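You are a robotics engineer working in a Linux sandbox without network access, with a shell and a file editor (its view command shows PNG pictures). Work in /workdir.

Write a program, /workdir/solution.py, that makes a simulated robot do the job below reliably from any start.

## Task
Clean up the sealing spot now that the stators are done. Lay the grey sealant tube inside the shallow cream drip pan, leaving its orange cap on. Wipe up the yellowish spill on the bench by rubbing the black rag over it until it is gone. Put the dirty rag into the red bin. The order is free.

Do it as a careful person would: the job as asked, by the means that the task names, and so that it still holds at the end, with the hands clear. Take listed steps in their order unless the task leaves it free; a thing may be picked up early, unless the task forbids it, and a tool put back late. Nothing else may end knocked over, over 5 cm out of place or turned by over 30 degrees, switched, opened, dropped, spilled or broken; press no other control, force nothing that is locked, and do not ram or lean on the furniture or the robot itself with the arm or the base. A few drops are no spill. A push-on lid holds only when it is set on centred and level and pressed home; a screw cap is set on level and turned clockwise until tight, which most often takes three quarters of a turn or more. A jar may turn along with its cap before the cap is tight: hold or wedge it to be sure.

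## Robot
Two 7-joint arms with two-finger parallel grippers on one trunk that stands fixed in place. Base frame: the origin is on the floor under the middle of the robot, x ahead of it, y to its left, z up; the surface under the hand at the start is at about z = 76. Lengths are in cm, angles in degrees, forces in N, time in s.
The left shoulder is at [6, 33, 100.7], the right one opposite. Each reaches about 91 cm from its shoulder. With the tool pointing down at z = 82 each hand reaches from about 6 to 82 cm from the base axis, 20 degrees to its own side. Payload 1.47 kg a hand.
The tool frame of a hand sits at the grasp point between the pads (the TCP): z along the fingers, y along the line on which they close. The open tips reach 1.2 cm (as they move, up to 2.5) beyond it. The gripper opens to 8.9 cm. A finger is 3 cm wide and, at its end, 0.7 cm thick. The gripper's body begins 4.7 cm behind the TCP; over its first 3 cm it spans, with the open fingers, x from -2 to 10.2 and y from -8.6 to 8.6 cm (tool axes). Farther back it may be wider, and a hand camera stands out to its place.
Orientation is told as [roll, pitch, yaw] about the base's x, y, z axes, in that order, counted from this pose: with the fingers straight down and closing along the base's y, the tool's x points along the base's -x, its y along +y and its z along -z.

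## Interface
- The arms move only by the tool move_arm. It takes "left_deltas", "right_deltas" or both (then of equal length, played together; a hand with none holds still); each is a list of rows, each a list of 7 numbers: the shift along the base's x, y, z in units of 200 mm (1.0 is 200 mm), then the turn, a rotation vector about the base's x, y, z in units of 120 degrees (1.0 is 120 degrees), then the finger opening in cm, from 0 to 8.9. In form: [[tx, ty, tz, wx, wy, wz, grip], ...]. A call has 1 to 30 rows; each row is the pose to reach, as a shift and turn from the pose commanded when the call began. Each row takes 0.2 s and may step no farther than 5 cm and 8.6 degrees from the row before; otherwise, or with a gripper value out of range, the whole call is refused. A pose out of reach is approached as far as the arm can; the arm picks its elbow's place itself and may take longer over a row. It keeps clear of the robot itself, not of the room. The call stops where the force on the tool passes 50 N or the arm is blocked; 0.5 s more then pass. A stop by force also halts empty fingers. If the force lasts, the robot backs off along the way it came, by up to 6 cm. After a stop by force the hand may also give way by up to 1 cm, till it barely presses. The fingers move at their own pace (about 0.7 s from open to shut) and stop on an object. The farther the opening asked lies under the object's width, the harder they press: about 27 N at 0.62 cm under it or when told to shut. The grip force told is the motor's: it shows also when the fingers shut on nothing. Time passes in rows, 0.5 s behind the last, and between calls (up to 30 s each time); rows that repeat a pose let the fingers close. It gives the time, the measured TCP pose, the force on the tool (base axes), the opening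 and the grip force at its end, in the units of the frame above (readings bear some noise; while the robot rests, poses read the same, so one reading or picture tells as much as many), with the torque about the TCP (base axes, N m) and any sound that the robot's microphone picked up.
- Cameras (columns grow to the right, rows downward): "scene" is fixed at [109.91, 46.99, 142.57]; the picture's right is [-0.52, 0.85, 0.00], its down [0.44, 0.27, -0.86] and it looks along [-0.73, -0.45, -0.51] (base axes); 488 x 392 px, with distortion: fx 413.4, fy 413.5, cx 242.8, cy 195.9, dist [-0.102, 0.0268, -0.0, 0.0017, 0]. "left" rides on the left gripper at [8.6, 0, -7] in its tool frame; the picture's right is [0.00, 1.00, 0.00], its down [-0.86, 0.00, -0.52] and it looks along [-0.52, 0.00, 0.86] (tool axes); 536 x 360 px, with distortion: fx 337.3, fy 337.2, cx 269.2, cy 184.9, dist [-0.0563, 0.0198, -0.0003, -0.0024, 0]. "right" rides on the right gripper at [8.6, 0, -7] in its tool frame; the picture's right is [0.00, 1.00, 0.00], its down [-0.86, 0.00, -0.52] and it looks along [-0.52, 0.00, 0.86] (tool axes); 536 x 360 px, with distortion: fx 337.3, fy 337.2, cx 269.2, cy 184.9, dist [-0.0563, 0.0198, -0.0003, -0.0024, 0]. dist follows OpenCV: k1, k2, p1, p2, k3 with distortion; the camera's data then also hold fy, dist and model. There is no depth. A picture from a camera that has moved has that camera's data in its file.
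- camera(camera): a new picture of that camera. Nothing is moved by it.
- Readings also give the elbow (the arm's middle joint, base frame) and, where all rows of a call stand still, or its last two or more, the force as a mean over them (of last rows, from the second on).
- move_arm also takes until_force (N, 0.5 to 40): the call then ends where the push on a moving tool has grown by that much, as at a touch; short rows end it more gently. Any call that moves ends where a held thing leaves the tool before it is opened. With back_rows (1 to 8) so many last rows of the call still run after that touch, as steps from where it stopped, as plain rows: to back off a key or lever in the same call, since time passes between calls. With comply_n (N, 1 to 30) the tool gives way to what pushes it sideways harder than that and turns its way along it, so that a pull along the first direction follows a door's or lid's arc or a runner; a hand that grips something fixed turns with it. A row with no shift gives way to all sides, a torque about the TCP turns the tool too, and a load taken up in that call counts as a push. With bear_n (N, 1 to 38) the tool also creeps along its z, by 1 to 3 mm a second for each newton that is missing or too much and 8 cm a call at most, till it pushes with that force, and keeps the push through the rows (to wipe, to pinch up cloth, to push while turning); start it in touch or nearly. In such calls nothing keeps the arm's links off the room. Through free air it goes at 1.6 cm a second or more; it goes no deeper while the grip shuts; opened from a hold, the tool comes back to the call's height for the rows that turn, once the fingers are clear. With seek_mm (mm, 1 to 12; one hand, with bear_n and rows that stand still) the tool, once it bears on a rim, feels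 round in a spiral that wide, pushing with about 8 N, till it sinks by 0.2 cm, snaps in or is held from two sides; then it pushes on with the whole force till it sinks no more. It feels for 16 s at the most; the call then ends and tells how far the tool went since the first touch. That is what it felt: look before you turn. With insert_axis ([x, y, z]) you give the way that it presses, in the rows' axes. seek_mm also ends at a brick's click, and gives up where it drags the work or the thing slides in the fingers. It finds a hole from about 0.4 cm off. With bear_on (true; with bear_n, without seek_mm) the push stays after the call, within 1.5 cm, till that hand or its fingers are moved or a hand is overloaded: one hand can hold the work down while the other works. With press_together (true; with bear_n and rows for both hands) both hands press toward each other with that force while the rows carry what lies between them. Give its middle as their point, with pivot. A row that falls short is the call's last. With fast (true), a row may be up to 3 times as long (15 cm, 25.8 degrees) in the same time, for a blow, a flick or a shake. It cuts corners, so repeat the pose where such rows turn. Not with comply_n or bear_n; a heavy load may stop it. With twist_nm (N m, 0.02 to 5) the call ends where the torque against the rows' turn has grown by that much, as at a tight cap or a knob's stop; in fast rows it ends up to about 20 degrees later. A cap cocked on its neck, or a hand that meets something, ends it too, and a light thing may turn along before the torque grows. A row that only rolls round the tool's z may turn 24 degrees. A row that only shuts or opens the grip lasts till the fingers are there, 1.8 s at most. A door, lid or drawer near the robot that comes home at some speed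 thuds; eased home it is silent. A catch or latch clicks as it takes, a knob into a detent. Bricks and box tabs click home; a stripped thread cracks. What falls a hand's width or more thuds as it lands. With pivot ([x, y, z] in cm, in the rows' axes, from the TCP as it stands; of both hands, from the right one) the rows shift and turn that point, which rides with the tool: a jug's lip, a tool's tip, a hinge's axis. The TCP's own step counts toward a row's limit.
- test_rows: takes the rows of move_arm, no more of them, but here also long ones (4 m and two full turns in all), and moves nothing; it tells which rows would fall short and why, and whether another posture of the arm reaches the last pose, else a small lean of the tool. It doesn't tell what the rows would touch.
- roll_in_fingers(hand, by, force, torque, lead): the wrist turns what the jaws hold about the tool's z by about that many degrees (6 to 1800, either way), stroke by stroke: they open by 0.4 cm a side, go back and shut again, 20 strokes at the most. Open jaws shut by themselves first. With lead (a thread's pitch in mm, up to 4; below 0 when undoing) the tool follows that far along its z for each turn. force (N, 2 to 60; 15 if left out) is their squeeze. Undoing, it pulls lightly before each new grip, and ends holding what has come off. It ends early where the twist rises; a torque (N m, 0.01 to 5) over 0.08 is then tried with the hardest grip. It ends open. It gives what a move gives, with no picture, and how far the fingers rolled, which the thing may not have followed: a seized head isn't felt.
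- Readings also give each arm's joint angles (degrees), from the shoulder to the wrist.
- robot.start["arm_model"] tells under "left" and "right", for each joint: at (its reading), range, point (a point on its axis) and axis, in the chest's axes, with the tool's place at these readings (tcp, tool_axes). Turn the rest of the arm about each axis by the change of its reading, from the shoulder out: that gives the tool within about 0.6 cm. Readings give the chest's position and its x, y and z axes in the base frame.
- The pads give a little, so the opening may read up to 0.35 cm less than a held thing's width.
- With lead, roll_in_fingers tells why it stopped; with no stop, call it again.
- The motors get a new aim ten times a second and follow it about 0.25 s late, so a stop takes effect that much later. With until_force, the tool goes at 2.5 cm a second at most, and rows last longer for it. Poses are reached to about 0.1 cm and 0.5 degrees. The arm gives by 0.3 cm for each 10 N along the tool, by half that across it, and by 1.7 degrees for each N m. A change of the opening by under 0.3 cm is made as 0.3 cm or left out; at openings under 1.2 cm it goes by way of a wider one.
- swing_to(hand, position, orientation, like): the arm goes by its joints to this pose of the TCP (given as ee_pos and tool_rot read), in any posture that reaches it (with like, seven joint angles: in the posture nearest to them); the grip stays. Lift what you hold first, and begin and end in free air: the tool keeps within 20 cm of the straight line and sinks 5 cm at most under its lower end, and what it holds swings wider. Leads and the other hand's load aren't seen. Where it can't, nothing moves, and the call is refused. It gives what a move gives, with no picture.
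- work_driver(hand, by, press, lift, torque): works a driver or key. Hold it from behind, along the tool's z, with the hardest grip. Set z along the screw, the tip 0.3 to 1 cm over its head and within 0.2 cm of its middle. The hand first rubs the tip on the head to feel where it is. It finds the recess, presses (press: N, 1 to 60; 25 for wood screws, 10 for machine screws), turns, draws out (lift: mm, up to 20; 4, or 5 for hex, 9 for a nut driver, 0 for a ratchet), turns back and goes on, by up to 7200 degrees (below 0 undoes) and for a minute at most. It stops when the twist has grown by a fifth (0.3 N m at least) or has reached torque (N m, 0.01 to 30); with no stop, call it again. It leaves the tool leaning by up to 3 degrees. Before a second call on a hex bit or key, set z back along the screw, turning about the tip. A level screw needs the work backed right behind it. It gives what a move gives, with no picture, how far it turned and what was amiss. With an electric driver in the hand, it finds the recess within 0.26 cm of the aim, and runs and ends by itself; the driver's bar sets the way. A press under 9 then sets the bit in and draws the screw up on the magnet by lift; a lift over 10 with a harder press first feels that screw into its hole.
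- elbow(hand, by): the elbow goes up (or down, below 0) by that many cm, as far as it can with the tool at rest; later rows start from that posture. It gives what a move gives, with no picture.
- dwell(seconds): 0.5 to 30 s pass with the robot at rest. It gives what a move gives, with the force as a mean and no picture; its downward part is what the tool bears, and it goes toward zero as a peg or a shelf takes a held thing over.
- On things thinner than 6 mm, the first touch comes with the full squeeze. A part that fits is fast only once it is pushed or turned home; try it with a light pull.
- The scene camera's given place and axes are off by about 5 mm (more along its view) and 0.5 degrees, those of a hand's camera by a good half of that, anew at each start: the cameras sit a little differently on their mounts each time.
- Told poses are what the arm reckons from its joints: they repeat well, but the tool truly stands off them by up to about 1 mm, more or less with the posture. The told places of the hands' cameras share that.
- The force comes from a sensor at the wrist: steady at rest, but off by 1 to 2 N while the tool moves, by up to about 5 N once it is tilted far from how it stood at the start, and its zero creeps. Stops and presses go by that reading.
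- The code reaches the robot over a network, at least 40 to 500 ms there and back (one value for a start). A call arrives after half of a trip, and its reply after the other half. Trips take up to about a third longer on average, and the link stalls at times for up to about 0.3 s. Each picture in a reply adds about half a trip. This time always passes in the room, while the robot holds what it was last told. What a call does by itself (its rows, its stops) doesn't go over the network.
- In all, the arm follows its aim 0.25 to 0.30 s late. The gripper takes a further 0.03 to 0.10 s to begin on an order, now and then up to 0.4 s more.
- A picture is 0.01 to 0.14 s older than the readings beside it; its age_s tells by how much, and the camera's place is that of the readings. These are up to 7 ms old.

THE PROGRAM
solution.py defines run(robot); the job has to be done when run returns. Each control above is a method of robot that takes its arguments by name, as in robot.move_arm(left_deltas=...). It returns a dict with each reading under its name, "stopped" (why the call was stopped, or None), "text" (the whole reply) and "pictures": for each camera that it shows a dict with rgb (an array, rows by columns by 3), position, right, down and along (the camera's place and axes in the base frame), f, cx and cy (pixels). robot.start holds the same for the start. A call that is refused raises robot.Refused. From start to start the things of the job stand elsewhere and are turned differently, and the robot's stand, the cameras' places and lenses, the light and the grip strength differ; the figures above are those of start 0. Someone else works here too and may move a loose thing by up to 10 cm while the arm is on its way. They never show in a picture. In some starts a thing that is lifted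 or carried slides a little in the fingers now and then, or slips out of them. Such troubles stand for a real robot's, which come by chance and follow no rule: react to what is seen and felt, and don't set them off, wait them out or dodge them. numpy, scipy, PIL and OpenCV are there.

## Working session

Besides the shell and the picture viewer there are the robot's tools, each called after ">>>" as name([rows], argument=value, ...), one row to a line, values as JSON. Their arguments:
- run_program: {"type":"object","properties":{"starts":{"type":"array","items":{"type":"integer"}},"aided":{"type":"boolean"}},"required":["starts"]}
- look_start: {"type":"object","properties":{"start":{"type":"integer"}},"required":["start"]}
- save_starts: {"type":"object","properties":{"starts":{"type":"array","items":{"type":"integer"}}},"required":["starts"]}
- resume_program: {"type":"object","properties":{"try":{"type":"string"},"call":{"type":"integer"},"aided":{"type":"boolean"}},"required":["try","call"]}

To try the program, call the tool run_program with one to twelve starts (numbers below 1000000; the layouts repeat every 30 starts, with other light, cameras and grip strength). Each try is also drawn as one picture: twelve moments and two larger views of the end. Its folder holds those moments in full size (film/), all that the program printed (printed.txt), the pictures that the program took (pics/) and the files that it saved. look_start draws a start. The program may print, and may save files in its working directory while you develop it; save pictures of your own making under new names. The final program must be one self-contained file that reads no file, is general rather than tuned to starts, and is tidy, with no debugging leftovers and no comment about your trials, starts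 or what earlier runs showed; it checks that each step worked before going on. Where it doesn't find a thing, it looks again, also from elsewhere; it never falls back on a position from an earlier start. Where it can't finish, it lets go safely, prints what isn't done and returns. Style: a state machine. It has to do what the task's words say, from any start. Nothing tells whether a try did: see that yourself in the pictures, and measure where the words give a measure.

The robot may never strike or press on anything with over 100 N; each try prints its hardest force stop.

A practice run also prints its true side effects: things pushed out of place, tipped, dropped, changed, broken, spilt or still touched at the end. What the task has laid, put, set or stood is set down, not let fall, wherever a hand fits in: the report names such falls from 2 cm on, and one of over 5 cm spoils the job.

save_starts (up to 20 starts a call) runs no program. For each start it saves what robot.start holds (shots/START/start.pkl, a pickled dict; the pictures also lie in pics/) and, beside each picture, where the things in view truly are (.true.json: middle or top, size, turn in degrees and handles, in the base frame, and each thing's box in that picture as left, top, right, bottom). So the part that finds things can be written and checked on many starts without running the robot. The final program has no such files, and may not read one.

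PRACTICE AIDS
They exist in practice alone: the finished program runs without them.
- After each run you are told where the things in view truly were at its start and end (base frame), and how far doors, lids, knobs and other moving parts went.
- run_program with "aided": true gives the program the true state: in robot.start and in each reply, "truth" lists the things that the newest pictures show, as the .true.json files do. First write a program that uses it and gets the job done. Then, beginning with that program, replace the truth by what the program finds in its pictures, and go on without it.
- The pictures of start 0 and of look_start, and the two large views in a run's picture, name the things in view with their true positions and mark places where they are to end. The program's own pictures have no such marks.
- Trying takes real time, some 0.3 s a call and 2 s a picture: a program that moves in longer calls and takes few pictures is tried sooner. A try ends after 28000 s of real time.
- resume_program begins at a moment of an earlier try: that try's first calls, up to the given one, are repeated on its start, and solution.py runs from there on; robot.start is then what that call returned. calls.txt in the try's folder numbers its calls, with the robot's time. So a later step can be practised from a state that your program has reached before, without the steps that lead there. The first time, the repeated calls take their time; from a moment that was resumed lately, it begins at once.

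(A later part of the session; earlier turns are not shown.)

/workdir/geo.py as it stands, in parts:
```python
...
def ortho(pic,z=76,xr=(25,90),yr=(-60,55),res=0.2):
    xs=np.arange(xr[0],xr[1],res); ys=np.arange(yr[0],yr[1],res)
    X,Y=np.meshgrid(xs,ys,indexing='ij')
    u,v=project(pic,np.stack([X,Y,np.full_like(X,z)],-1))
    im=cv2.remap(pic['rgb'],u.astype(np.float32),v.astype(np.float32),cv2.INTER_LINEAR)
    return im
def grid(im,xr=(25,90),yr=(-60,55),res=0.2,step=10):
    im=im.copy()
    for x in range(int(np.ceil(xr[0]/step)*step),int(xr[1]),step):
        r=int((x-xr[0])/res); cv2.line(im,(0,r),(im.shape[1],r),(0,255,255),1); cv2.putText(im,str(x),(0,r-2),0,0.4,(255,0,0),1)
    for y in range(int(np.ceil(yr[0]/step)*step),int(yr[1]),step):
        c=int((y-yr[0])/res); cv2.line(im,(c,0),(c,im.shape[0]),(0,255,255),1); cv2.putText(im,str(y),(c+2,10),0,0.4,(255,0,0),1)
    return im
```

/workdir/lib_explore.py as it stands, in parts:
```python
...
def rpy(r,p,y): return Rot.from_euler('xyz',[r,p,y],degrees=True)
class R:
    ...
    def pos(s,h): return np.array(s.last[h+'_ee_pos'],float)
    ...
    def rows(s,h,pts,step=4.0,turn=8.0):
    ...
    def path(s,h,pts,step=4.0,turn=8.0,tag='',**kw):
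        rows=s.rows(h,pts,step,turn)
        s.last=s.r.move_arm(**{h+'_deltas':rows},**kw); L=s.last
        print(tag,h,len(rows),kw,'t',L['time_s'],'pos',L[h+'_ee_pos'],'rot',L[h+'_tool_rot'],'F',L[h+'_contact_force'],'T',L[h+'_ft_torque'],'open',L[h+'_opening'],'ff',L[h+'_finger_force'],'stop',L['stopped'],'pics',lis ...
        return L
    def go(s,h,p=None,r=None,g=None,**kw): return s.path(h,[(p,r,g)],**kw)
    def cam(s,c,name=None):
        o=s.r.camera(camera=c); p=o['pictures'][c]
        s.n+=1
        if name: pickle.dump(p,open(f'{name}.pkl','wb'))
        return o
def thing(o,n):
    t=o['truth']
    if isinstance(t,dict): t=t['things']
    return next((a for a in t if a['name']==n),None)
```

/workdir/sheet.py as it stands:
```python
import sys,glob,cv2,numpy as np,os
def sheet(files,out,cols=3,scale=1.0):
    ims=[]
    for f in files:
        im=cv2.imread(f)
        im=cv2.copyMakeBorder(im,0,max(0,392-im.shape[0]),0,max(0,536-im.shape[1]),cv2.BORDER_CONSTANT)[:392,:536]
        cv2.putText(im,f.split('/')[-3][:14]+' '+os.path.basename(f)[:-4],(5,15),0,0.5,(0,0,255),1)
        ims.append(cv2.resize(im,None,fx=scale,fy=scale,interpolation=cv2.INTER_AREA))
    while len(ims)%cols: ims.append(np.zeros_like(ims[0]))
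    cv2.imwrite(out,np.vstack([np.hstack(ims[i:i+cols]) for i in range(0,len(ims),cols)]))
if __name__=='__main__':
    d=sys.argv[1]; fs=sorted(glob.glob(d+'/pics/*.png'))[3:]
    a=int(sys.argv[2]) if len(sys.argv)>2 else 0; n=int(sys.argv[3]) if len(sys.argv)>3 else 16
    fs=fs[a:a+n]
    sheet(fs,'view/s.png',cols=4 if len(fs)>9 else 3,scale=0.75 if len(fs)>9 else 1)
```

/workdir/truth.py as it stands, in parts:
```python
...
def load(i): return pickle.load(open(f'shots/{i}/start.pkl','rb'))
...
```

View /workdir/view/s.png

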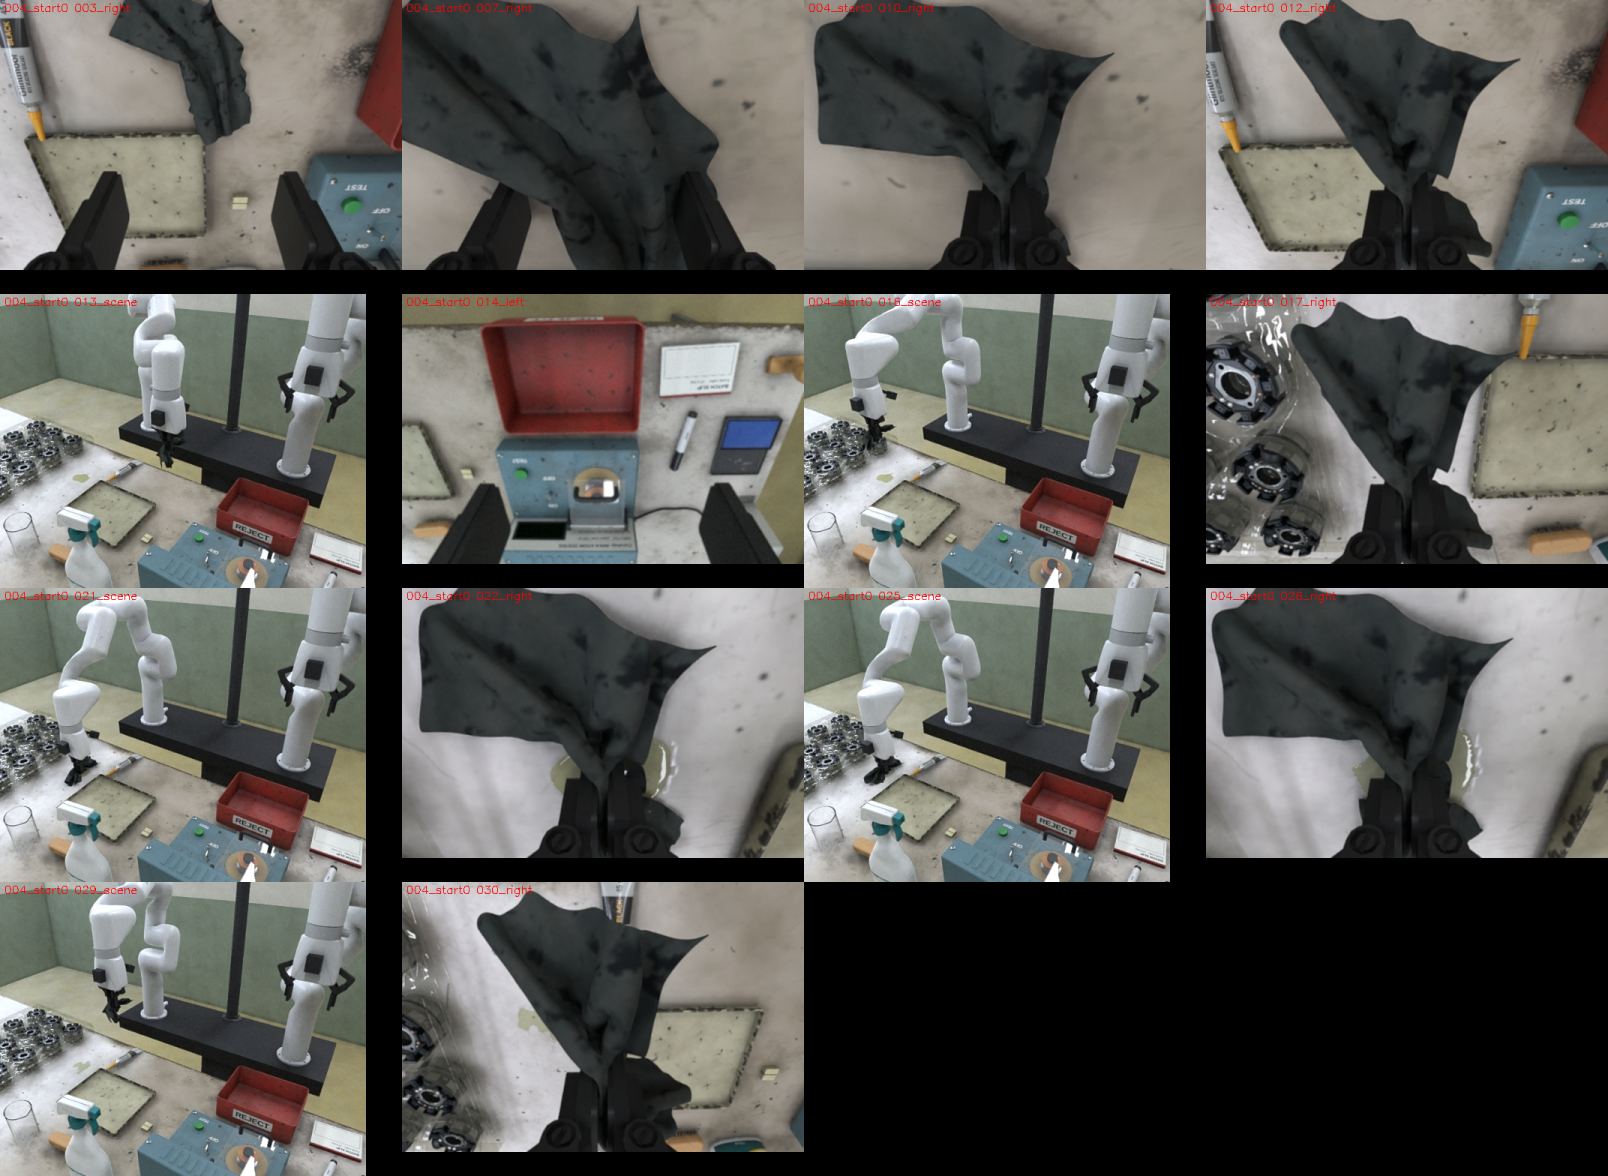

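```bash
cd /workdir; cat >> geo.py <<'E'
import json
def loadpic(f):
    p=json.load(open(f[:-4]+'.json')); p['rgb']=cv2.imread(f)[:,:,::-1].copy(); return p
E
python3 - <<'E'
from geo import *
d='runs/004_start0/pics/'
kw=dict(xr=(45,65),yr=(-40,-20),res=0.04)
ims=[grid(ortho(loadpic(d+f+'.png'),**kw),step=5,**kw) for f in ['000_scene','029_scene','000_right','030_right','022_right','026_right']]
cv2.imwrite('view/z.png',np.vstack([np.hstack(ims[0::2]),np.hstack(ims[1::2])])[:,:,::-1])
E
```

```text
(no output)
```

View /workdir/view/z.png

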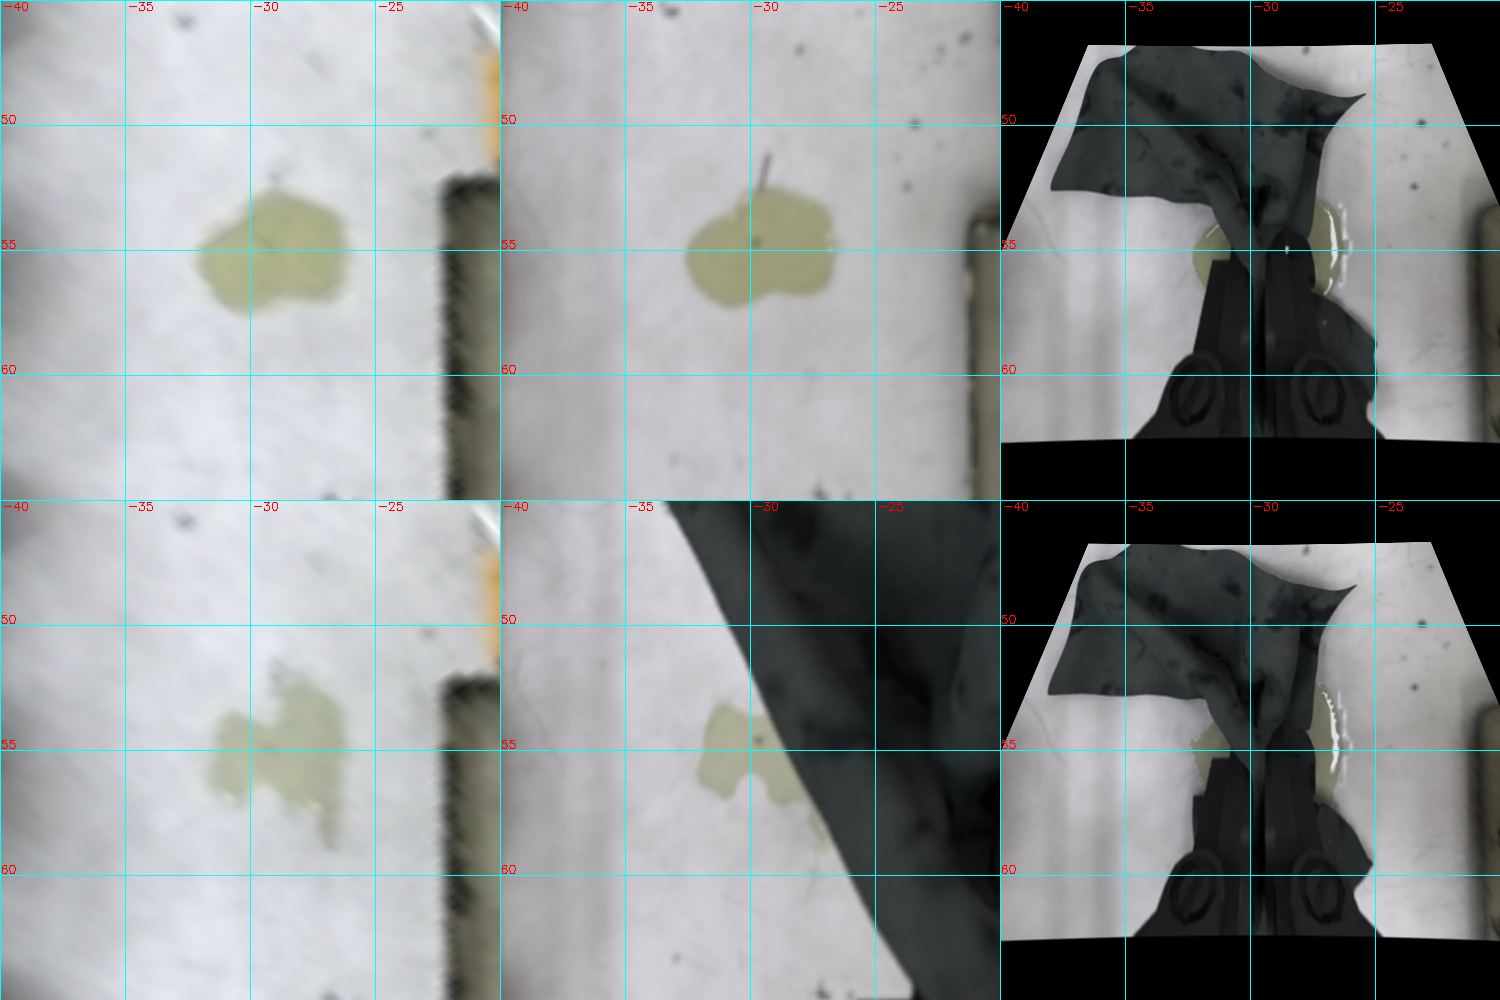

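```bash
cd /workdir; cat runs/004_start0/calls.txt | tr '\n' ';'; cat lib_explore.py > solution.py; cat >> solution.py <<'E'
def rag(o):
    t=thing(o,'rag'); print('   RAG',t)
def run(robot):
    b=R(robot); S=robot.start; b.grip['right']=0
    sp=np.array([55,-29.6])
    for k in range(4):
        L=b.go('right',[sp[0],sp[1],96],rpy(0,0,0),step=4,tag='carry')
        L=b.go('right',[sp[0],sp[1],80],step=3,tag='down')
        L=b.go('right',[sp[0],sp[1],77],step=0.5,until_force=5,tag='touch')
        z=b.pos('right')[2]
        for half in (0,1):
            pts=[]
            for j,dy in enumerate(np.linspace(-3,3,7)*(1 if half else -1)):
                pts.append(([sp[0]+(4.5 if j%2 else -4.5),sp[1]+dy,z],None,None))
            L=b.path('right',pts,step=2.5,bear_n=10,tag='wipe')
        L=b.path('right',[(b.pos('right')+[0,0,12],None,None),([sp[0]-5,sp[1]+14,96],None,None)],step=4,tag='aside')
        rag(b.cam('scene')); b.cam('right')
E
```

```text
1 2.1 s move_arm;2 4.4 s move_arm;3 4.6 s camera;4 6.3 s move_arm;5 9.2 s move_arm;6 9.4 s camera;7 18.3 s move_arm;8 18.5 s camera;9 21.2 s move_arm;10 21.4 s camera;11 21.7 s camera;12 22.1 s camera;13 25.5 s move_arm;14 25.7 s camera;15 26.2 s camera;16 28.5 s move_arm;17 31.5 s move_arm;18 31.8 s camera;19 32.1 s camera;20 37.8 s move_arm;21 38.0 s camera;22 38.4 s camera;23 41.0 s move_arm;24 42.9 s move_arm;25 43.2 s camera;26 43.5 s camera;
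```

>>> resume_program(try="runs/004_start0", call=26, aided=true)

```text
start 0: the program ran to its end; ended at 124 s after 32 calls; force stops 0; side effects: rag is still touched; picture: runs/005_start0/film.png
truly, at the start (base frame, cm): sealant tube middle [44.3, -18.0, 77.2], turned 0.0 degrees; drip pan middle [62.7, -9.0, 76.8], turned -89.0 degrees; rag middle [45.0, 1.9, 76.9], its own corners [[37.1, 3.0, 76.1], [38.3, -6.1, 76.6], [53.6, 2.8, 77.0], [51.6, 8.3, 76.0]], 59% lying open; reject bin middle [42.3, 32.5, 79.7], turned -89.0 degrees; nozzle cap middle [51.1, -18.0, 77.8], turned 0.0 degrees; test button middle [61.0, 22.0, 81.4], slid to -0.0 (shut 0.0, open 0.4); sealed stator middle [44.0, -45.3, 80.2], turned 157.0 degrees; tester power switch middle [65.8, 27.0, 82.2], turned to -0.0 degrees (shut 0.0, open 50.0); tester lid middle [64.2, 36.5, 84.7], turned to -0.0 degrees (shut 0.0, open 95.0); grooved block middle [65.0, 8.0, 76.5], turned -90.0 degrees; bare stator middle [43.8, -45.6, 77.4], turned -109.0 degrees; contact pad middle [64.5, 36.5, 83.7], slid to -0.0 (shut 0.0, open 0.3)
truly, at the end (base frame, cm): sealant tube middle [44.3, -18.0, 77.2], turned 0.0 degrees; drip pan middle [62.7, -9.0, 76.8], turned -89.0 degrees; rag middle [49.1, -15.4, 92.6], its own corners [[43.8, -13.4, 94.5], [44.5, -20.1, 89.1], [53.9, -13.4, 89.7], [52.6, -14.5, 89.7]], 21% lying open; reject bin middle [42.3, 32.5, 79.7], turned -89.0 degrees; nozzle cap middle [51.1, -18.0, 77.8], turned 0.0 degrees; sealed stator middle [44.0, -45.3, 80.2], turned 157.0 degrees; grooved block middle [65.0, 8.0, 76.5], turned -90.0 degrees; bare stator middle [55.0, -45.4, 80.2], turned -90.0 degrees; bare stator middle [54.8, -45.6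, 77.4], turned -58.0 degrees; bare stator middle [43.8, -45.6, 77.4], turned -109.0 degrees; bare stator middle [66.0, -45.5, 80.2], turned 160.0 degrees; tester lid middle [64.2, 36.5, 84.7], turned to -0.0 degrees (shut 0.0, open 95.0); parts brush middle [82.0, -5.0, 77.7], turned -82.0 degrees; bare stator middle [65.8, -45.5, 77.4], turned -7.0 degrees; wash beaker middle [85.0, -18.0, 80.7], turned -90.0 degrees; contact pad middle [64.5, 36.5, 83.7], slid to -0.0 (shut 0.0, open 0.3)
truly, parts that move: test button slides from 0 (shut) to 4 (open) mm: -0 at the start, -0 to -0 on the way, -0 at the end; tester power switch turns from 0 (shut) to 50 (open) degrees: -0 at the start, -0 to -0 on the way, -0 at the end; tester lid turns from 0 (shut) to 95 (open) degrees: -0 at the start, -0 to -0 on the way, -0 at the end; contact pad slides from 0 (shut) to 3 (open) mm: -0 at the start, -0 to -0 on the way, -0 at the end; solvent spray trigger turns from 0 (shut) to 20 (open) degrees: -0 at the start, -0 to -0 on the way, -0 at the end
-0.01] open 0.36 ff 5.1 stop None pics []
touch right 7 {'until_force': 5} t 89.2 pos [55.04, -29.62, 78.7] rot [0.1, -0.1, 0.0] F [-0.2, 0.0, 1.5] T [-0.02, -0.06, 0.0] open 0.36 ff 5.0 stop stopped in row 5 (right hand): the force on the tool changed by as much as was asked; the commanded pose now lies on the row's line, as far along as the tool got pics []
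wipe right 27 {'bear_n': 10} t 95.4 pos [51.01, -32.64, 78.62] rot [0.1, -1.1, 0.1] F [3.9, 0.7, 9.7] T [0.03, -0.06, -0.02] open 0.36 ff 5.1 stop None pics []
wipe right 25 {'bear_n': 10} t 101.2 pos [50.46, -26.6, 78.62] rot [0.1, -1.1, 0.0] F [3.5, 0.1, 10.1] T [0.03, -0.13, -0.03] open 0.36 ff 4.9 stop None pics []
aside right 7 {} t 103.3 pos [49.48, -15.61, 95.38] rot [0.0, -0.1, 0.0] F [-0.1, 0.0, -0.1] T [0.0, -0.02, -0.01] open 0.36 ff 5.1 stop None pics []
   RAG {'name': 'rag', 'centre': [49.2, -15.4, 92.7], 'corners': [[53.3, -17.2, 92.9], [54.3, -11.8, 91.5], [43.8, -13.1, 94.3], [43.6, -20.4, 89.7]], 'top_z': 96.1, 'own_corners': [[43.8, -13.1, 94.3], [44.6, -20.0, 89.1], [54.5, -14.3, 89.8], [52.4, -14.9, 89.6]], 'lies_open': 0.21}
carry right 4 {} t 105.6 pos [54.96, -29.57, 96.01] rot [0.2, 0.0, 0.1] F [-0.1, 0.9, 0.2] T [-0.12, -0.03, -0.01] open 0.36 ff 4.3 stop None pics []
down right 6 {} t 107.5 pos [55.03, -29.64, 79.95] rot [0.1, 0.2, 0.0] F [-0.4, 0.2, -0.2] T [-0.04, -0.06, -0.01] open 0.36 ff 4.7 stop None pics []
touch right 6 {'until_force': 5} t 109.3 pos [55.17, -29.63, 78.7] rot [0.1, -0.1, 0.0] F [-0.1, 0.0, 1.2] T [-0.02, -0.02, -0.01] open 0.36 ff 5.2 stop stopped in row 5 (right hand): the force on the tool changed by as much as was asked; the commanded pose now lies on the row's line, as far along as the tool got pics []
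wipe right 27 {'bear_n': 10} t 115.5 pos [50.86, -32.52, 78.64] rot [0.1, -0.9, 0.0] F [3.8, 1.1, 10.2] T [0.05, -0.1, -0.02] open 0.36 ff 4.9 stop None pics []
wipe right 25 {'bear_n': 10} t 121.2 pos [50.5, -26.62, 78.62] rot [0.2, -0.9, -0.1] F [4.0, 0.0, 10.2] T [0.03, -0.08, -0.02] open 0.36 ff 4.6 stop None pics []
aside right 7 {} t 123.4 pos [49.44, -15.64, 95.34] rot [0.0, 0.1, 0.0] F [0.1, 0.2, -0.3] T [-0.04, 0.01, -0.01] open 0.36 ff 4.9 stop None pics []
   RAG {'name': 'rag', 'centre': [49.1, -15.3, 92.7], 'corners': [[53.4, -16.8, 92.7], [53.3, -11.0, 91.6], [43.8, -13.3, 94.5], [43.4, -20.3, 89.8]], 'top_z': 96.1, 'own_corners': [[43.8, -13.3, 94.5], [44.4, -20.1, 89.1], [54.1, -13.4, 89.7], [52.5, -14.5, 89.7]], 'lies_open': 0.21}
```

```bash
cd /workdir; ls runs/005_start0/pics/*.png; python3 - <<'E'
from geo import *
import glob
d='runs/005_start0/pics/'
kw=dict(xr=(43,67),yr=(-40,-20),res=0.05)
a=[grid(ortho(loadpic(f),**kw),step=5,**kw) for f in sorted(glob.glob(d+'*scene.png'))[-4:]]
b=[grid(ortho(loadpic(f),**kw),step=5,**kw) for f in sorted(glob.glob(d+'*right.png'))[-4:]]
cv2.imwrite('view/z.png',np.vstack([np.hstack(a),np.hstack(b)])[:,:,::-1])
E
```

```text
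runs/005_start0/pics/033_right.png
runs/005_start0/pics/043_scene.png
runs/005_start0/pics/044_right.png
runs/005_start0/pics/054_scene.png
runs/005_start0/pics/055_right.png
runs/005_start0/pics/065_scene.png
runs/005_start0/pics/066_right.png
runs/005_start0/pics/076_scene.png
runs/005_start0/pics/077_right.png
```

View /workdir/view/z.png

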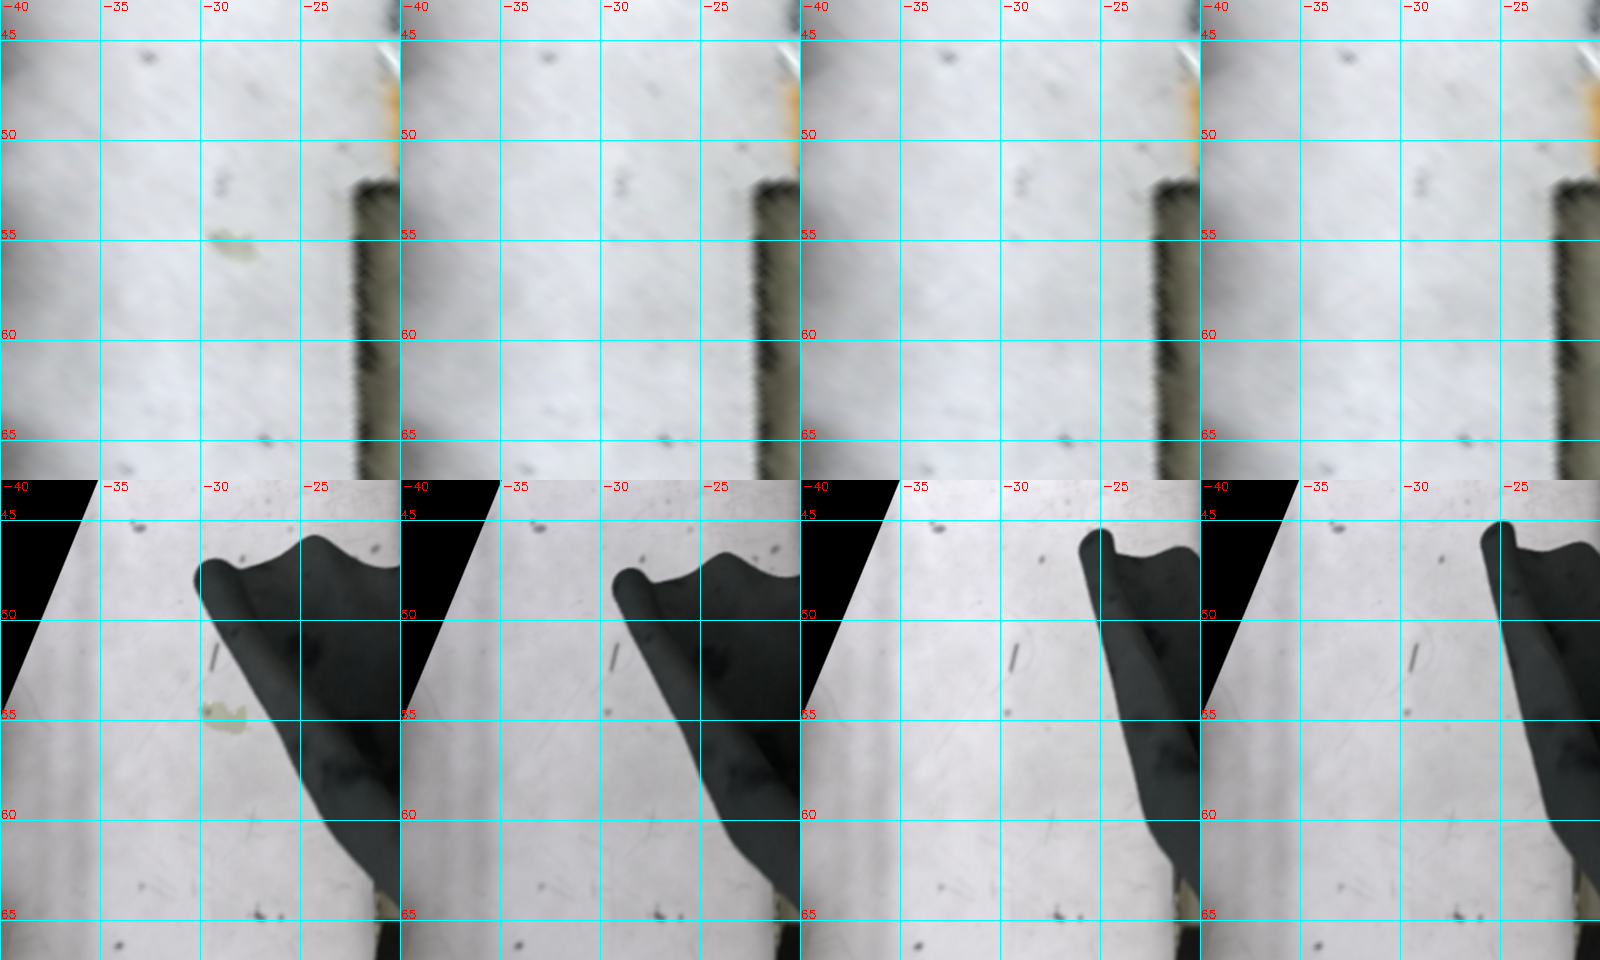

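```bash
cd /workdir; cat lib_explore.py > solution.py; cat >> solution.py <<'E'
def rag(o):
    t=thing(o,'rag'); print('   RAG',t)
def lean(p,yaw,tilt):
    d=np.array([p[0]-6,p[1]+33,0.]); d/=np.linalg.norm(d)
    ax=np.cross([0,0,-1.],d)
    return Rot.from_rotvec(np.radians(tilt)*ax)*rpy(0,0,yaw)
def run(robot):
    b=R(robot); S=robot.start; b.grip['right']=0
    L=b.go('left',[36,62,110],rpy(-35,0,0),tag='park'); print(L['left_joint angles'],L['left_elbow']); b.cam('left')
    L=b.go('right',[45,0,93],rpy(0,0,-90),tag='mid'); print(L['right_joint angles'])
    for p in ([38,18],[38,36],[45,28],[48,31],[51,33],[51,38],[51,43],[42,45]):
        for tilt in (0,10,20,30,40,50):
            r=lean(p,-90,tilt)
            o=robot.test_rows(right_deltas=b.rows('right',[([p[0],p[1],93],r,None),([p[0],p[1],80],r,None)],step=100,turn=360))
            print(p,round(np.hypot(p[0]-6,p[1]+33),1),tilt,o['text'][:150].replace('\n',' '))
            if 'fall short' not in o['text']: print(o); break
    p=[42.3,32.5]; r=lean(p,-90,22)
    L=b.go('right',[p[0],p[1],93],r,step=3,tag='over bin'); print(L['right_joint angles'],L['right_elbow'])
    rag(b.cam('scene')); b.cam('right'); b.cam('left')
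    L=b.go('right',[p[0],p[1],80.3],step=0.8,until_force=5,tag='down')
    rag(b.cam('scene')); b.cam('right'); b.cam('left')
    L=b.go('right',g=4.5,tag='open')
    rag(b.cam('scene'))
    L=b.go('right',[p[0],p[1],95],step=2,tag='up')
    rag(b.cam('scene')); b.cam('right'); b.cam('left')
    L=b.go('right',[42,0,105],rpy(0,0,-90),tag='back')
    b.cam('right'); b.cam('left')
E
```

```text
(no output)
```

>>> resume_program(try="runs/004_start0", call=26, aided=true)

```text
start 0: the program ran to its end; ended at 76 s after 49 calls; force stops 0; side effects: none; picture: runs/006_start0/film.png
truly, at the start (base frame, cm): sealant tube middle [44.3, -18.0, 77.2], turned 0.0 degrees; drip pan middle [62.7, -9.0, 76.8], turned -89.0 degrees; rag middle [45.0, 1.9, 76.9], its own corners [[37.1, 3.0, 76.1], [38.3, -6.1, 76.6], [53.6, 2.8, 77.0], [51.6, 8.3, 76.0]], 59% lying open; reject bin middle [42.3, 32.5, 79.7], turned -89.0 degrees; nozzle cap middle [51.1, -18.0, 77.8], turned 0.0 degrees; test button middle [61.0, 22.0, 81.4], slid to -0.0 (shut 0.0, open 0.4); sealed stator middle [44.0, -45.3, 80.2], turned 157.0 degrees; tester power switch middle [65.8, 27.0, 82.2], turned to -0.0 degrees (shut 0.0, open 50.0); tester lid middle [64.2, 36.5, 84.7], turned to -0.0 degrees (shut 0.0, open 95.0); grooved block middle [65.0, 8.0, 76.5], turned -90.0 degrees; bare stator middle [43.8, -45.6, 77.4], turned -109.0 degrees; contact pad middle [64.5, 36.5, 83.7], slid to -0.0 (shut 0.0, open 0.3)
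truly, at the end (base frame, cm): sealant tube middle [44.3, -18.0, 77.2], turned 0.0 degrees; drip pan middle [62.7, -9.0, 76.8], turned -89.0 degrees; rag middle [42.1, 33.7, 77.4], its own corners [[45.0, 41.0, 76.5], [35.8, 39.9, 76.4], [42.3, 26.5, 76.5], [45.0, 28.5, 76.4]], 42% lying open; reject bin middle [42.3, 32.5, 79.7], turned -89.0 degrees; rubber stamp middle [41.0, 69.0, 79.9], turned -86.0 degrees; nozzle cap middle [51.1, -18.0, 77.8], turned 0.0 degrees; pad of batch slips middle [42.5, 54.0, 76.4], turned -86.0 degrees; test button middle [61.0, 22.0, 81.4], slid to -0.0 (shut 0.0, open 0.4); grooved block middle [65.0, 8.0, 76.5], turned -90.0 degrees; ink pad middle [58.5, 66.5, 76.8], turned -90.0 degrees; marker pen middle [57.0, 53.5, 76.9], turned -8.0 degrees; tester power switch middle [65.8, 27.0, 82.2], turned to -0.0 degrees (shut 0.0, open 50.0)
truly, parts that move: test button slides from 0 (shut) to 4 (open) mm: -0 at the start, -0 to -0 on the way, -0 at the end; tester power switch turns from 0 (shut) to 50 (open) degrees: -0 at the start, -0 to -0 on the way, -0 at the end; tester lid turns from 0 (shut) to 95 (open) degrees: -0 at the start, -0 to -0 on the way, -0 at the end; contact pad slides from 0 (shut) to 3 (open) mm: -0 at the start, -0 to -0 on the way, -0 at the end; tool drawer slides from 0 (shut) to 300 (open) mm: 0 at the start, 0 to 0 on the way, 0 at the end
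0, 1.8], 'yaw': -8.0, 'tilt': 0, 'foot_top_z': [76.0, 77.8]}, {'name': 'tester lid', 'centre': [64.2, 36.5, 84.7], 'handles': [[61.0, 36.5, 88.2]], 'moves': 'turns', 'axis': [0.0, 1.0, 0.0], 'pivot': [71.7, 36.5, 85.0], 'now': -0.0, 'shut_open': [0.0, 95.0]}, {'name': 'solvent spray', 'centre': [85.5, 8.5, 89.5], 'size': [11.1, 5.8, 27.0], 'yaw': -82.0, 'tilt': 0, 'foot_top_z': [76.0, 103.0]}, {'name': 'insulation tester', 'centre': [68.0, 31.0, 82.7], 'size': [27.0, 24.0, 13.5], 'yaw': -90.0, 'tilt': 0, 'foot_top_z': [76.0, 89.5]}], 'pictures': {}}
over bin right 11 {} t 59.7 pos [42.35, 32.49, 92.94] rot [10.8, 18.9, -88.1] F [0.1, -0.2, -0.3] T [0.07, 0.0, 0.02] open 0.36 ff 4.6 stop None pics []
[44.5, 46.7, 26.9, 66.7, -24.7, 49.8, -17.4] [21.8, -14.09, 117.4]
   RAG {'name': 'rag', 'centre': [42.4, 33.2, 90.7], 'corners': [[46.0, 27.0, 88.8], [45.7, 39.5, 93.3], [38.3, 40.1, 88.3], [41.3, 25.9, 88.9]], 'top_z': 93.8, 'own_corners': [[45.7, 39.5, 93.3], [38.0, 38.7, 87.4], [41.5, 26.9, 87.0], [45.0, 28.5, 86.0]], 'lies_open': 0.29}
down right 16 {'until_force': 5} t 66.5 pos [42.28, 32.52, 80.42] rot [11.0, 19.5, -88.0] F [-0.5, 0.3, -0.1] T [-0.01, -0.05, -0.01] open 0.36 ff 5.0 stop None pics []
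   RAG {'name': 'rag', 'centre': [42.3, 33.2, 78.4], 'corners': [[45.8, 26.6, 76.4], [46.1, 39.1, 80.9], [37.4, 40.0, 76.6], [40.3, 26.0, 76.7]], 'top_z': 81.2, 'own_corners': [[46.1, 39.1, 80.9], [36.8, 38.9, 76.4], [42.3, 26.5, 76.5], [45.0, 28.5, 76.4]], 'lies_open': 0.38}
open right 1 {} t 68.9 pos [42.28, 32.51, 80.33] rot [11.0, 19.5, -88.0] F [-0.6, 0.2, 0.1] T [-0.01, -0.08, -0.03] open 4.44 ff 0.0 stop None pics []
   RAG {'name': 'rag', 'centre': [42.1, 33.7, 77.4], 'corners': [[45.8, 26.6, 76.5], [45.0, 41.0, 76.5], [36.4, 40.9, 76.7], [40.9, 25.9, 77.6]], 'top_z': 79.7, 'own_corners': [[45.0, 41.0, 76.5], [35.8, 39.9, 76.4], [42.3, 26.5, 76.5], [45.0, 28.5, 76.4]], 'lies_open': 0.42}
up right 8 {} t 71.6 pos [42.23, 32.46, 94.97] rot [10.8, 19.4, -88.0] F [-0.2, 0.2, -0.3] T [0.01, -0.03, 0.0] open 4.44 ff 0.2 stop None pics []
   RAG {'name': 'rag', 'centre': [42.1, 33.7, 77.4], 'corners': [[45.8, 26.6, 76.5], [45.0, 41.0, 76.5], [36.4, 40.9, 76.7], [40.9, 25.9, 77.6]], 'top_z': 79.7, 'own_corners': [[45.0, 41.0, 76.5], [35.8, 39.9, 76.4], [42.3, 26.5, 76.5], [45.0, 28.5, 76.4]], 'lies_open': 0.42}
back right 9 {} t 75.4 pos [42.07, 0.06, 105.07] rot [0.0, -0.1, -90.1] F [-0.1, 0.5, -0.4] T [-0.07, 0.0, -0.01] open 4.44 ff 0.1 stop None pics []
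```

```bash
cd /workdir; grep -v "^{'stopped" runs/006_start0/printed.txt | cut -c1-220 | head -34; grep "^{'stopped" runs/006_start0/printed.txt | cut -c1-300 | head -1; ls runs/006_start0/pics/*.png | wc -l; python3 - <<'E'
from sheet import *
fs=sorted(glob.glob('runs/006_start0/pics/*.png'))[1:]
sheet(fs,'view/s.png',cols=4,scale=0.75)
E
```

```text
park left 7 {} t 46.6 pos [36.0, 62.0, 110.07] rot [-35.0, 0.0, 0.1] F [0.2, -0.6, -0.3] T [0.02, 0.03, -0.04] open 8.88 ff 0.1 stop None pics []
[78.5, -79.2, -55.7, 78.7, -40.6, 128.1, -170.4] [4.61, 61.52, 109.12]
mid right 12 {} t 50.1 pos [44.96, 0.0, 93.02] rot [0.3, 0.0, -90.1] F [0.1, 0.3, -0.4] T [-0.03, 0.01, 0.0] open 0.36 ff 5.1 stop None pics []
[11.0, 11.0, 31.2, 111.5, -6.9, 59.0, -44.6]
[38, 18] 60.2 0 every row is in reach
[38, 36] 76.1 0 right hand would fall short: row 1, 2 (row 1: the arm is stretched; short by 7.2 cm and 0.0 degrees; no clear posture reaches the last pose from here;
[38, 36] 76.1 10 right hand would fall short: row 1 (row 1: the arm is stretched; short by 1.7 cm and 0.0 degrees; another posture of the arm reaches the last pose)
[38, 36] 76.1 20 every row is in reach
[45, 28] 72.4 0 right hand would fall short: row 1, 2 (row 1: the arm is stretched; short by 2.5 cm and 0.0 degrees; another posture of the arm reaches the last pose)
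[45, 28] 72.4 10 every row is in reach
[48, 31] 76.6 0 right hand would fall short: row 1, 2 (row 1: the arm is stretched; short by 7.2 cm and 0.0 degrees; no clear posture reaches the last pose from here;
[48, 31] 76.6 10 right hand would fall short: row 1, 2 (row 1: the arm is stretched; short by 2.3 cm and 1.0 degrees; another posture of the arm reaches the last pose)
[48, 31] 76.6 20 every row is in reach
[51, 33] 79.9 0 right hand would fall short: row 1, 2 (row 1: the arm is stretched; short by 10.7 cm and 0.0 degrees; no clear posture reaches the last pose from here
[51, 33] 79.9 10 right hand would fall short: row 1, 2 (row 1: the arm is stretched; short by 6.5 cm and 1.0 degrees; no clear posture reaches the last pose from here;
[51, 33] 79.9 20 right hand would fall short: row 1 (row 1: the arm is stretched; short by 1.1 cm and 1.0 degrees; another posture of the arm reaches the last pose)
[51, 33] 79.9 30 every row is in reach
[51, 38] 84.1 0 right hand would fall short: row 1, 2 (row 1: the arm is stretched; short by 15.4 cm and 0.0 degrees; no clear posture reaches the last pose from here
[51, 38] 84.1 10 right hand would fall short: row 1, 2 (row 1: the arm is stretched; short by 11.7 cm and 2.0 degrees; no clear posture reaches the last pose from here
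[51, 38] 84.1 20 right hand would fall short: row 1, 2 (row 1: the arm is stretched; short by 7.1 cm and 3.0 degrees; no clear posture reaches the last pose from here)
[51, 38] 84.1 30 right hand would fall short: row 1, 2 (row 1: the arm is stretched; short by 1.6 cm and 1.0 degrees; no clear posture reaches the last pose from here)
[51, 38] 84.1 40 every row is in reach
[51, 43] 88.3 0 right hand would fall short: row 1, 2 (row 1: the arm is stretched; short by 20.0 cm and 0.0 degrees; no clear posture reaches the last pose from here
[51, 43] 88.3 10 right hand would fall short: row 1, 2 (row 1: the arm is stretched; short by 16.8 cm and 3.0 degrees; no clear posture reaches the last pose from here
[51, 43] 88.3 20 right hand would fall short: row 1, 2 (row 1: the arm is stretched; short by 12.8 cm and 5.0 degrees; no clear posture reaches the last pose from here
[51, 43] 88.3 30 right hand would fall short: row 1, 2 (row 1: the arm is stretched; short by 7.9 cm and 5.0 degrees; no clear posture reaches the last pose from here)
[51, 43] 88.3 40 right hand would fall short: row 1, 2 (row 1: the arm is stretched; short by 3.2 cm and 3.0 degrees; no clear posture reaches the last pose from here)
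[51, 43] 88.3 50 right hand would fall short: row 2 (row 2: the arm is stretched; short by 2.2 cm and 0.0 degrees; no clear posture reaches the last pose from here)
[42, 45] 85.9 0 right hand would fall short: row 1, 2 (row 1: the arm is stretched; short by 18.4 cm and 0.0 degrees; no clear posture reaches the last pose from here
[42, 45] 85.9 10 right hand would fall short: row 1, 2 (row 1: the arm is stretched; short by 14.6 cm and 3.0 degrees; no clear posture reaches the last pose from here
[42, 45] 85.9 20 right hand would fall short: row 1, 2 (row 1: the arm is stretched; short by 9.9 cm and 4.0 degrees; no clear posture reaches the last pose from here)
[42, 45] 85.9 30 right hand would fall short: row 1, 2 (row 1: the arm is stretched; short by 4.5 cm and 3.0 degrees; no clear posture reaches the last pose from here)
[42, 45] 85.9 40 every row is in reach
over bin right 11 {} t 59.7 pos [42.35, 32.49, 92.94] rot [10.8, 18.9, -88.1] F [0.1, -0.2, -0.3] T [0.07, 0.0, 0.02] open 0.36 ff 4.6 stop None pics []
{'stopped': None, 'text': 'every row is in reach', 'every row is in reach': '', 'truth': [{'name': 'sealant tube', 'centre': [44.3, -18.0, 77.2], 'size': [2.5, 3.8, 17.1], 'yaw': 0.0, 'tilt': 85, 'foot_top_z': [75.2, 79.2]}, {'name': 'drip pan', 'centre': [62.7, -9.0, 76.8], 'size': [23.5, 20.0, 1.6
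14
```

View /workdir/view/s.png

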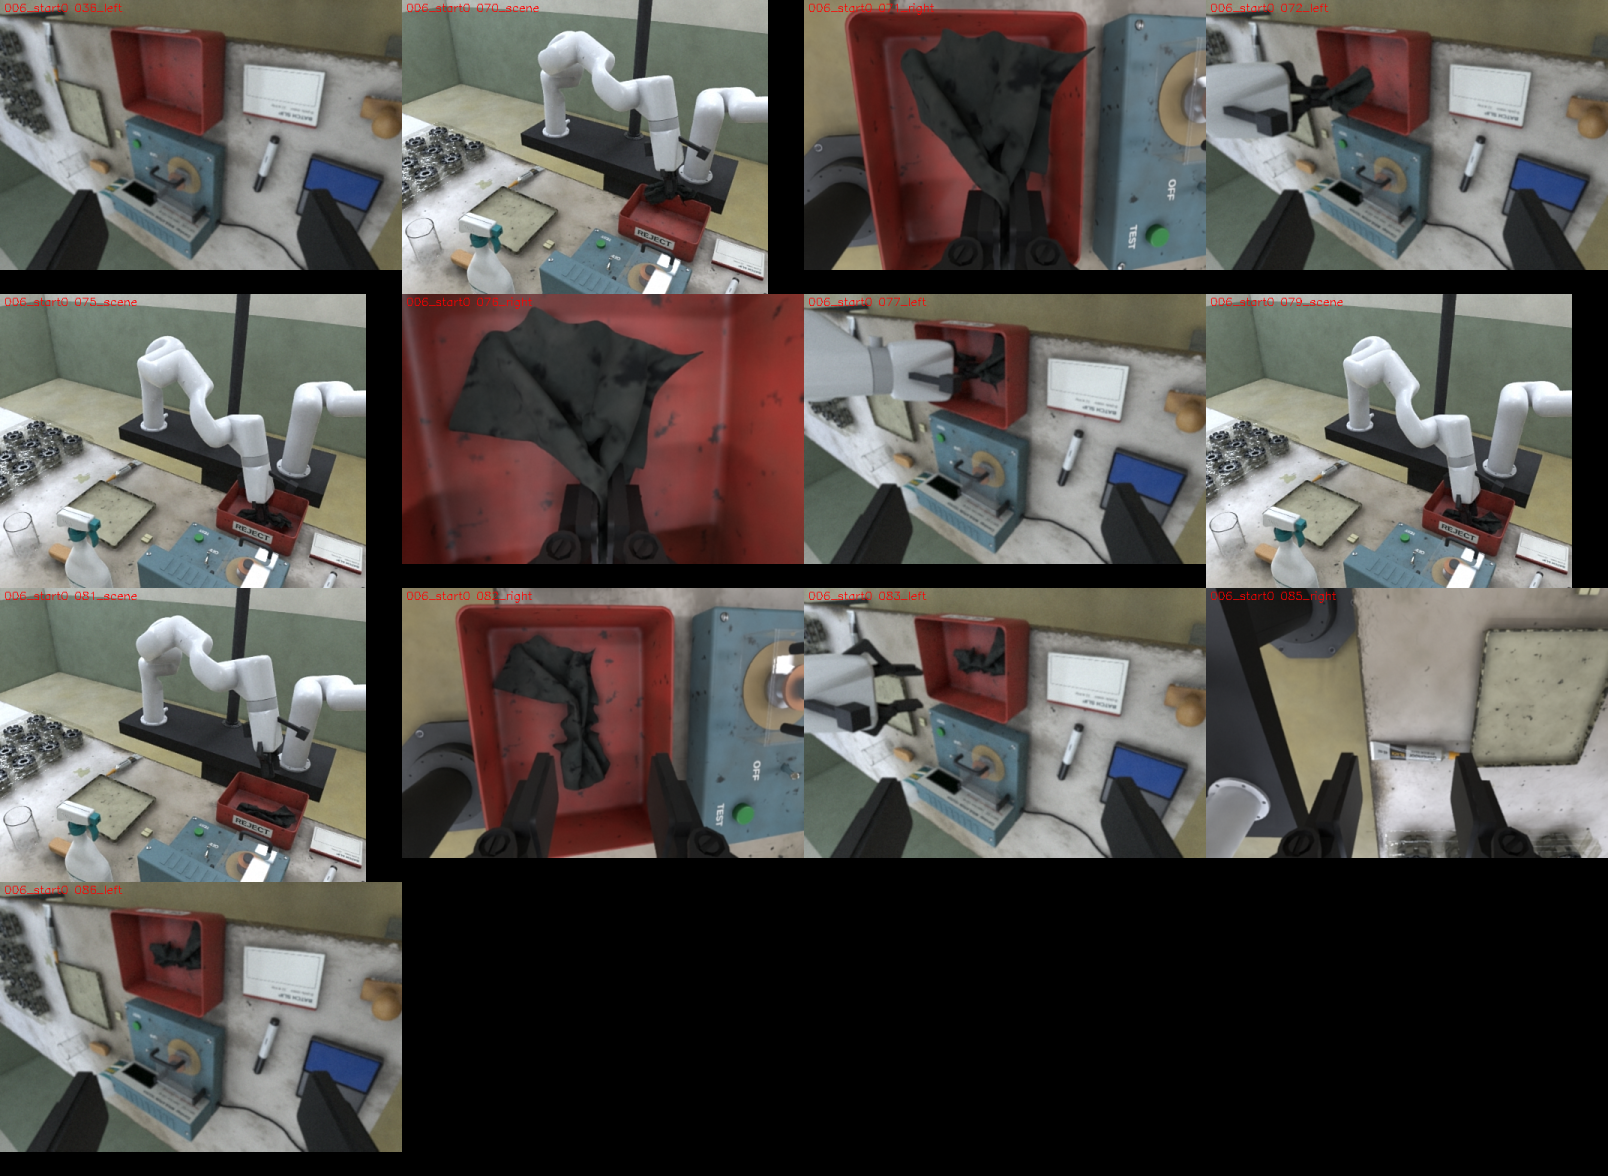

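```bash
cd /workdir; cat lib_explore.py > solution.py; cat >> solution.py <<'E'
import json
NAMES=['sealant tube','drip pan','rag','reject bin']
def lean(p,yaw,tilt):
    d=np.array([p[0]-6,p[1]+33,0.]); d/=np.linalg.norm(d)
    return Rot.from_rotvec(np.radians(tilt)*np.cross([0,0,-1.],d))*rpy(0,0,yaw)
class B(R):
    def __init__(s,robot):
        super().__init__(robot); s.T={}; s.upd(robot.start,'start'); s.log=[]
    def upd(s,o,tag):
        for t in o.get('truth',[]):
            if t['name'] in NAMES:
                old=s.T.get(t['name'])
                if old and np.linalg.norm(np.subtract(old['centre'],t['centre']))>0.3: print('   CHANGE',tag,t['name'],old['centre'],old.get('yaw'),'->',t['centre'],t.get('yaw'))
                s.T[t['name']]=t
    def path(s,*a,**k):
        L=super().path(*a,**k); s.upd(L,k.get('tag')); return L
    def cam(s,c,tag=''):
        o=s.r.camera(camera=c); s.upd(o,'cam'); s.log.append(dict(tag=tag,cam=c,pic=o['pictures'][c],truth=dict(s.T),read={k:v for k,v in o.items() if k not in('pictures','truth','text')})); return o
    def c(s,n): return np.array(s.T[n]['centre'])
def run(robot):
    b=B(robot)
    try: work(b)
    finally: pickle.dump(b.log,open('log.pkl','wb'))
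def work(b):
    t=b.c('sealant tube'); sp=t[:2]+[10.7,-11.6]
    b.go('left',[36,62,110],rpy(-35,0,0),tag='park'); b.cam('left','park'); b.cam('scene','park')
    b.go('right',[t[0]-4,t[1],96],rpy(0,0,0),6.0,tag='look tube'); b.cam('right','look tube')
    for k in range(3):
        t=b.c('sealant tube'); cap=b.T['sealant tube']['yaw']; a=np.radians(cap); u=np.array([np.cos(a),np.sin(a),0]); g=t+1.5*u
        b.go('right',[g[0],g[1],88],rpy(0,0,cap),tag='hover'); b.cam('right','hover tube')
        if np.linalg.norm(b.c('sealant tube')-t)>0.5: continue
        b.go('right',[g[0],g[1],82.5],tag='low'); b.cam('right','low tube')
        if np.linalg.norm(b.c('sealant tube')-t)>0.5: continue
        break
    b.go('right',[g[0],g[1],78.9],step=0.6,until_force=4,tag='down')
    b.go('right',g=1.8,tag='close')
    b.go('right',b.pos('right')+[0,0,4],step=1.5,tag='lift'); b.cam('right','held'); b.cam('scene','held')
    for k in range(3):
        p=b.c('drip pan'); a=np.radians(-45); q=p[:2]+1.5*np.array([np.cos(a),np.sin(a)])
        b.go('right',[q[0],q[1],83],rpy(0,0,-45),step=2.5,tag='carry'); b.cam('right','over pan'); b.cam('scene','over pan')
        if np.linalg.norm(b.c('drip pan')-p)<0.5: break
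    b.go('right',[q[0],q[1],78],step=0.5,until_force=3,tag='lay')
    b.go('right',g=5.0,tag='open')
    p=b.c('drip pan')
    b.path('right',[(b.pos('right')+[0,0,8],None,None),([p[0]-7,p[1],102],rpy(0,0,0),8.9)],tag='look pan'); b.cam('right','look pan')
    b.go('right',[sp[0]-2,sp[1],94],rpy(0,0,0),tag='look spill'); b.cam('right','look spill')
    r=b.c('rag')
    b.go('right',[r[0]-5,r[1],100],rpy(0,0,0),tag='look rag'); b.cam('right','look rag')
    r=b.c('rag')
    b.go('right',[r[0],r[1],83],rpy(0,0,20),7.0,tag='low rag'); b.cam('right','low rag')
    p=b.c('reject bin')
    d=np.hypot(p[0]-6,p[1]+33); tilt=float(np.clip((d-67)*2.3,0,42))
    b.path('right',[([r[0],r[1],93],None,None),([p[0],p[1],93],lean(p,-90,tilt),4.0)],tag='over bin'); b.cam('right','over bin'); b.cam('left','over bin'); b.cam('scene','over bin')
    b.go('right',[p[0],p[1],87],tag='low bin'); b.cam('right','low bin')
E
```

```text
(no output)
```

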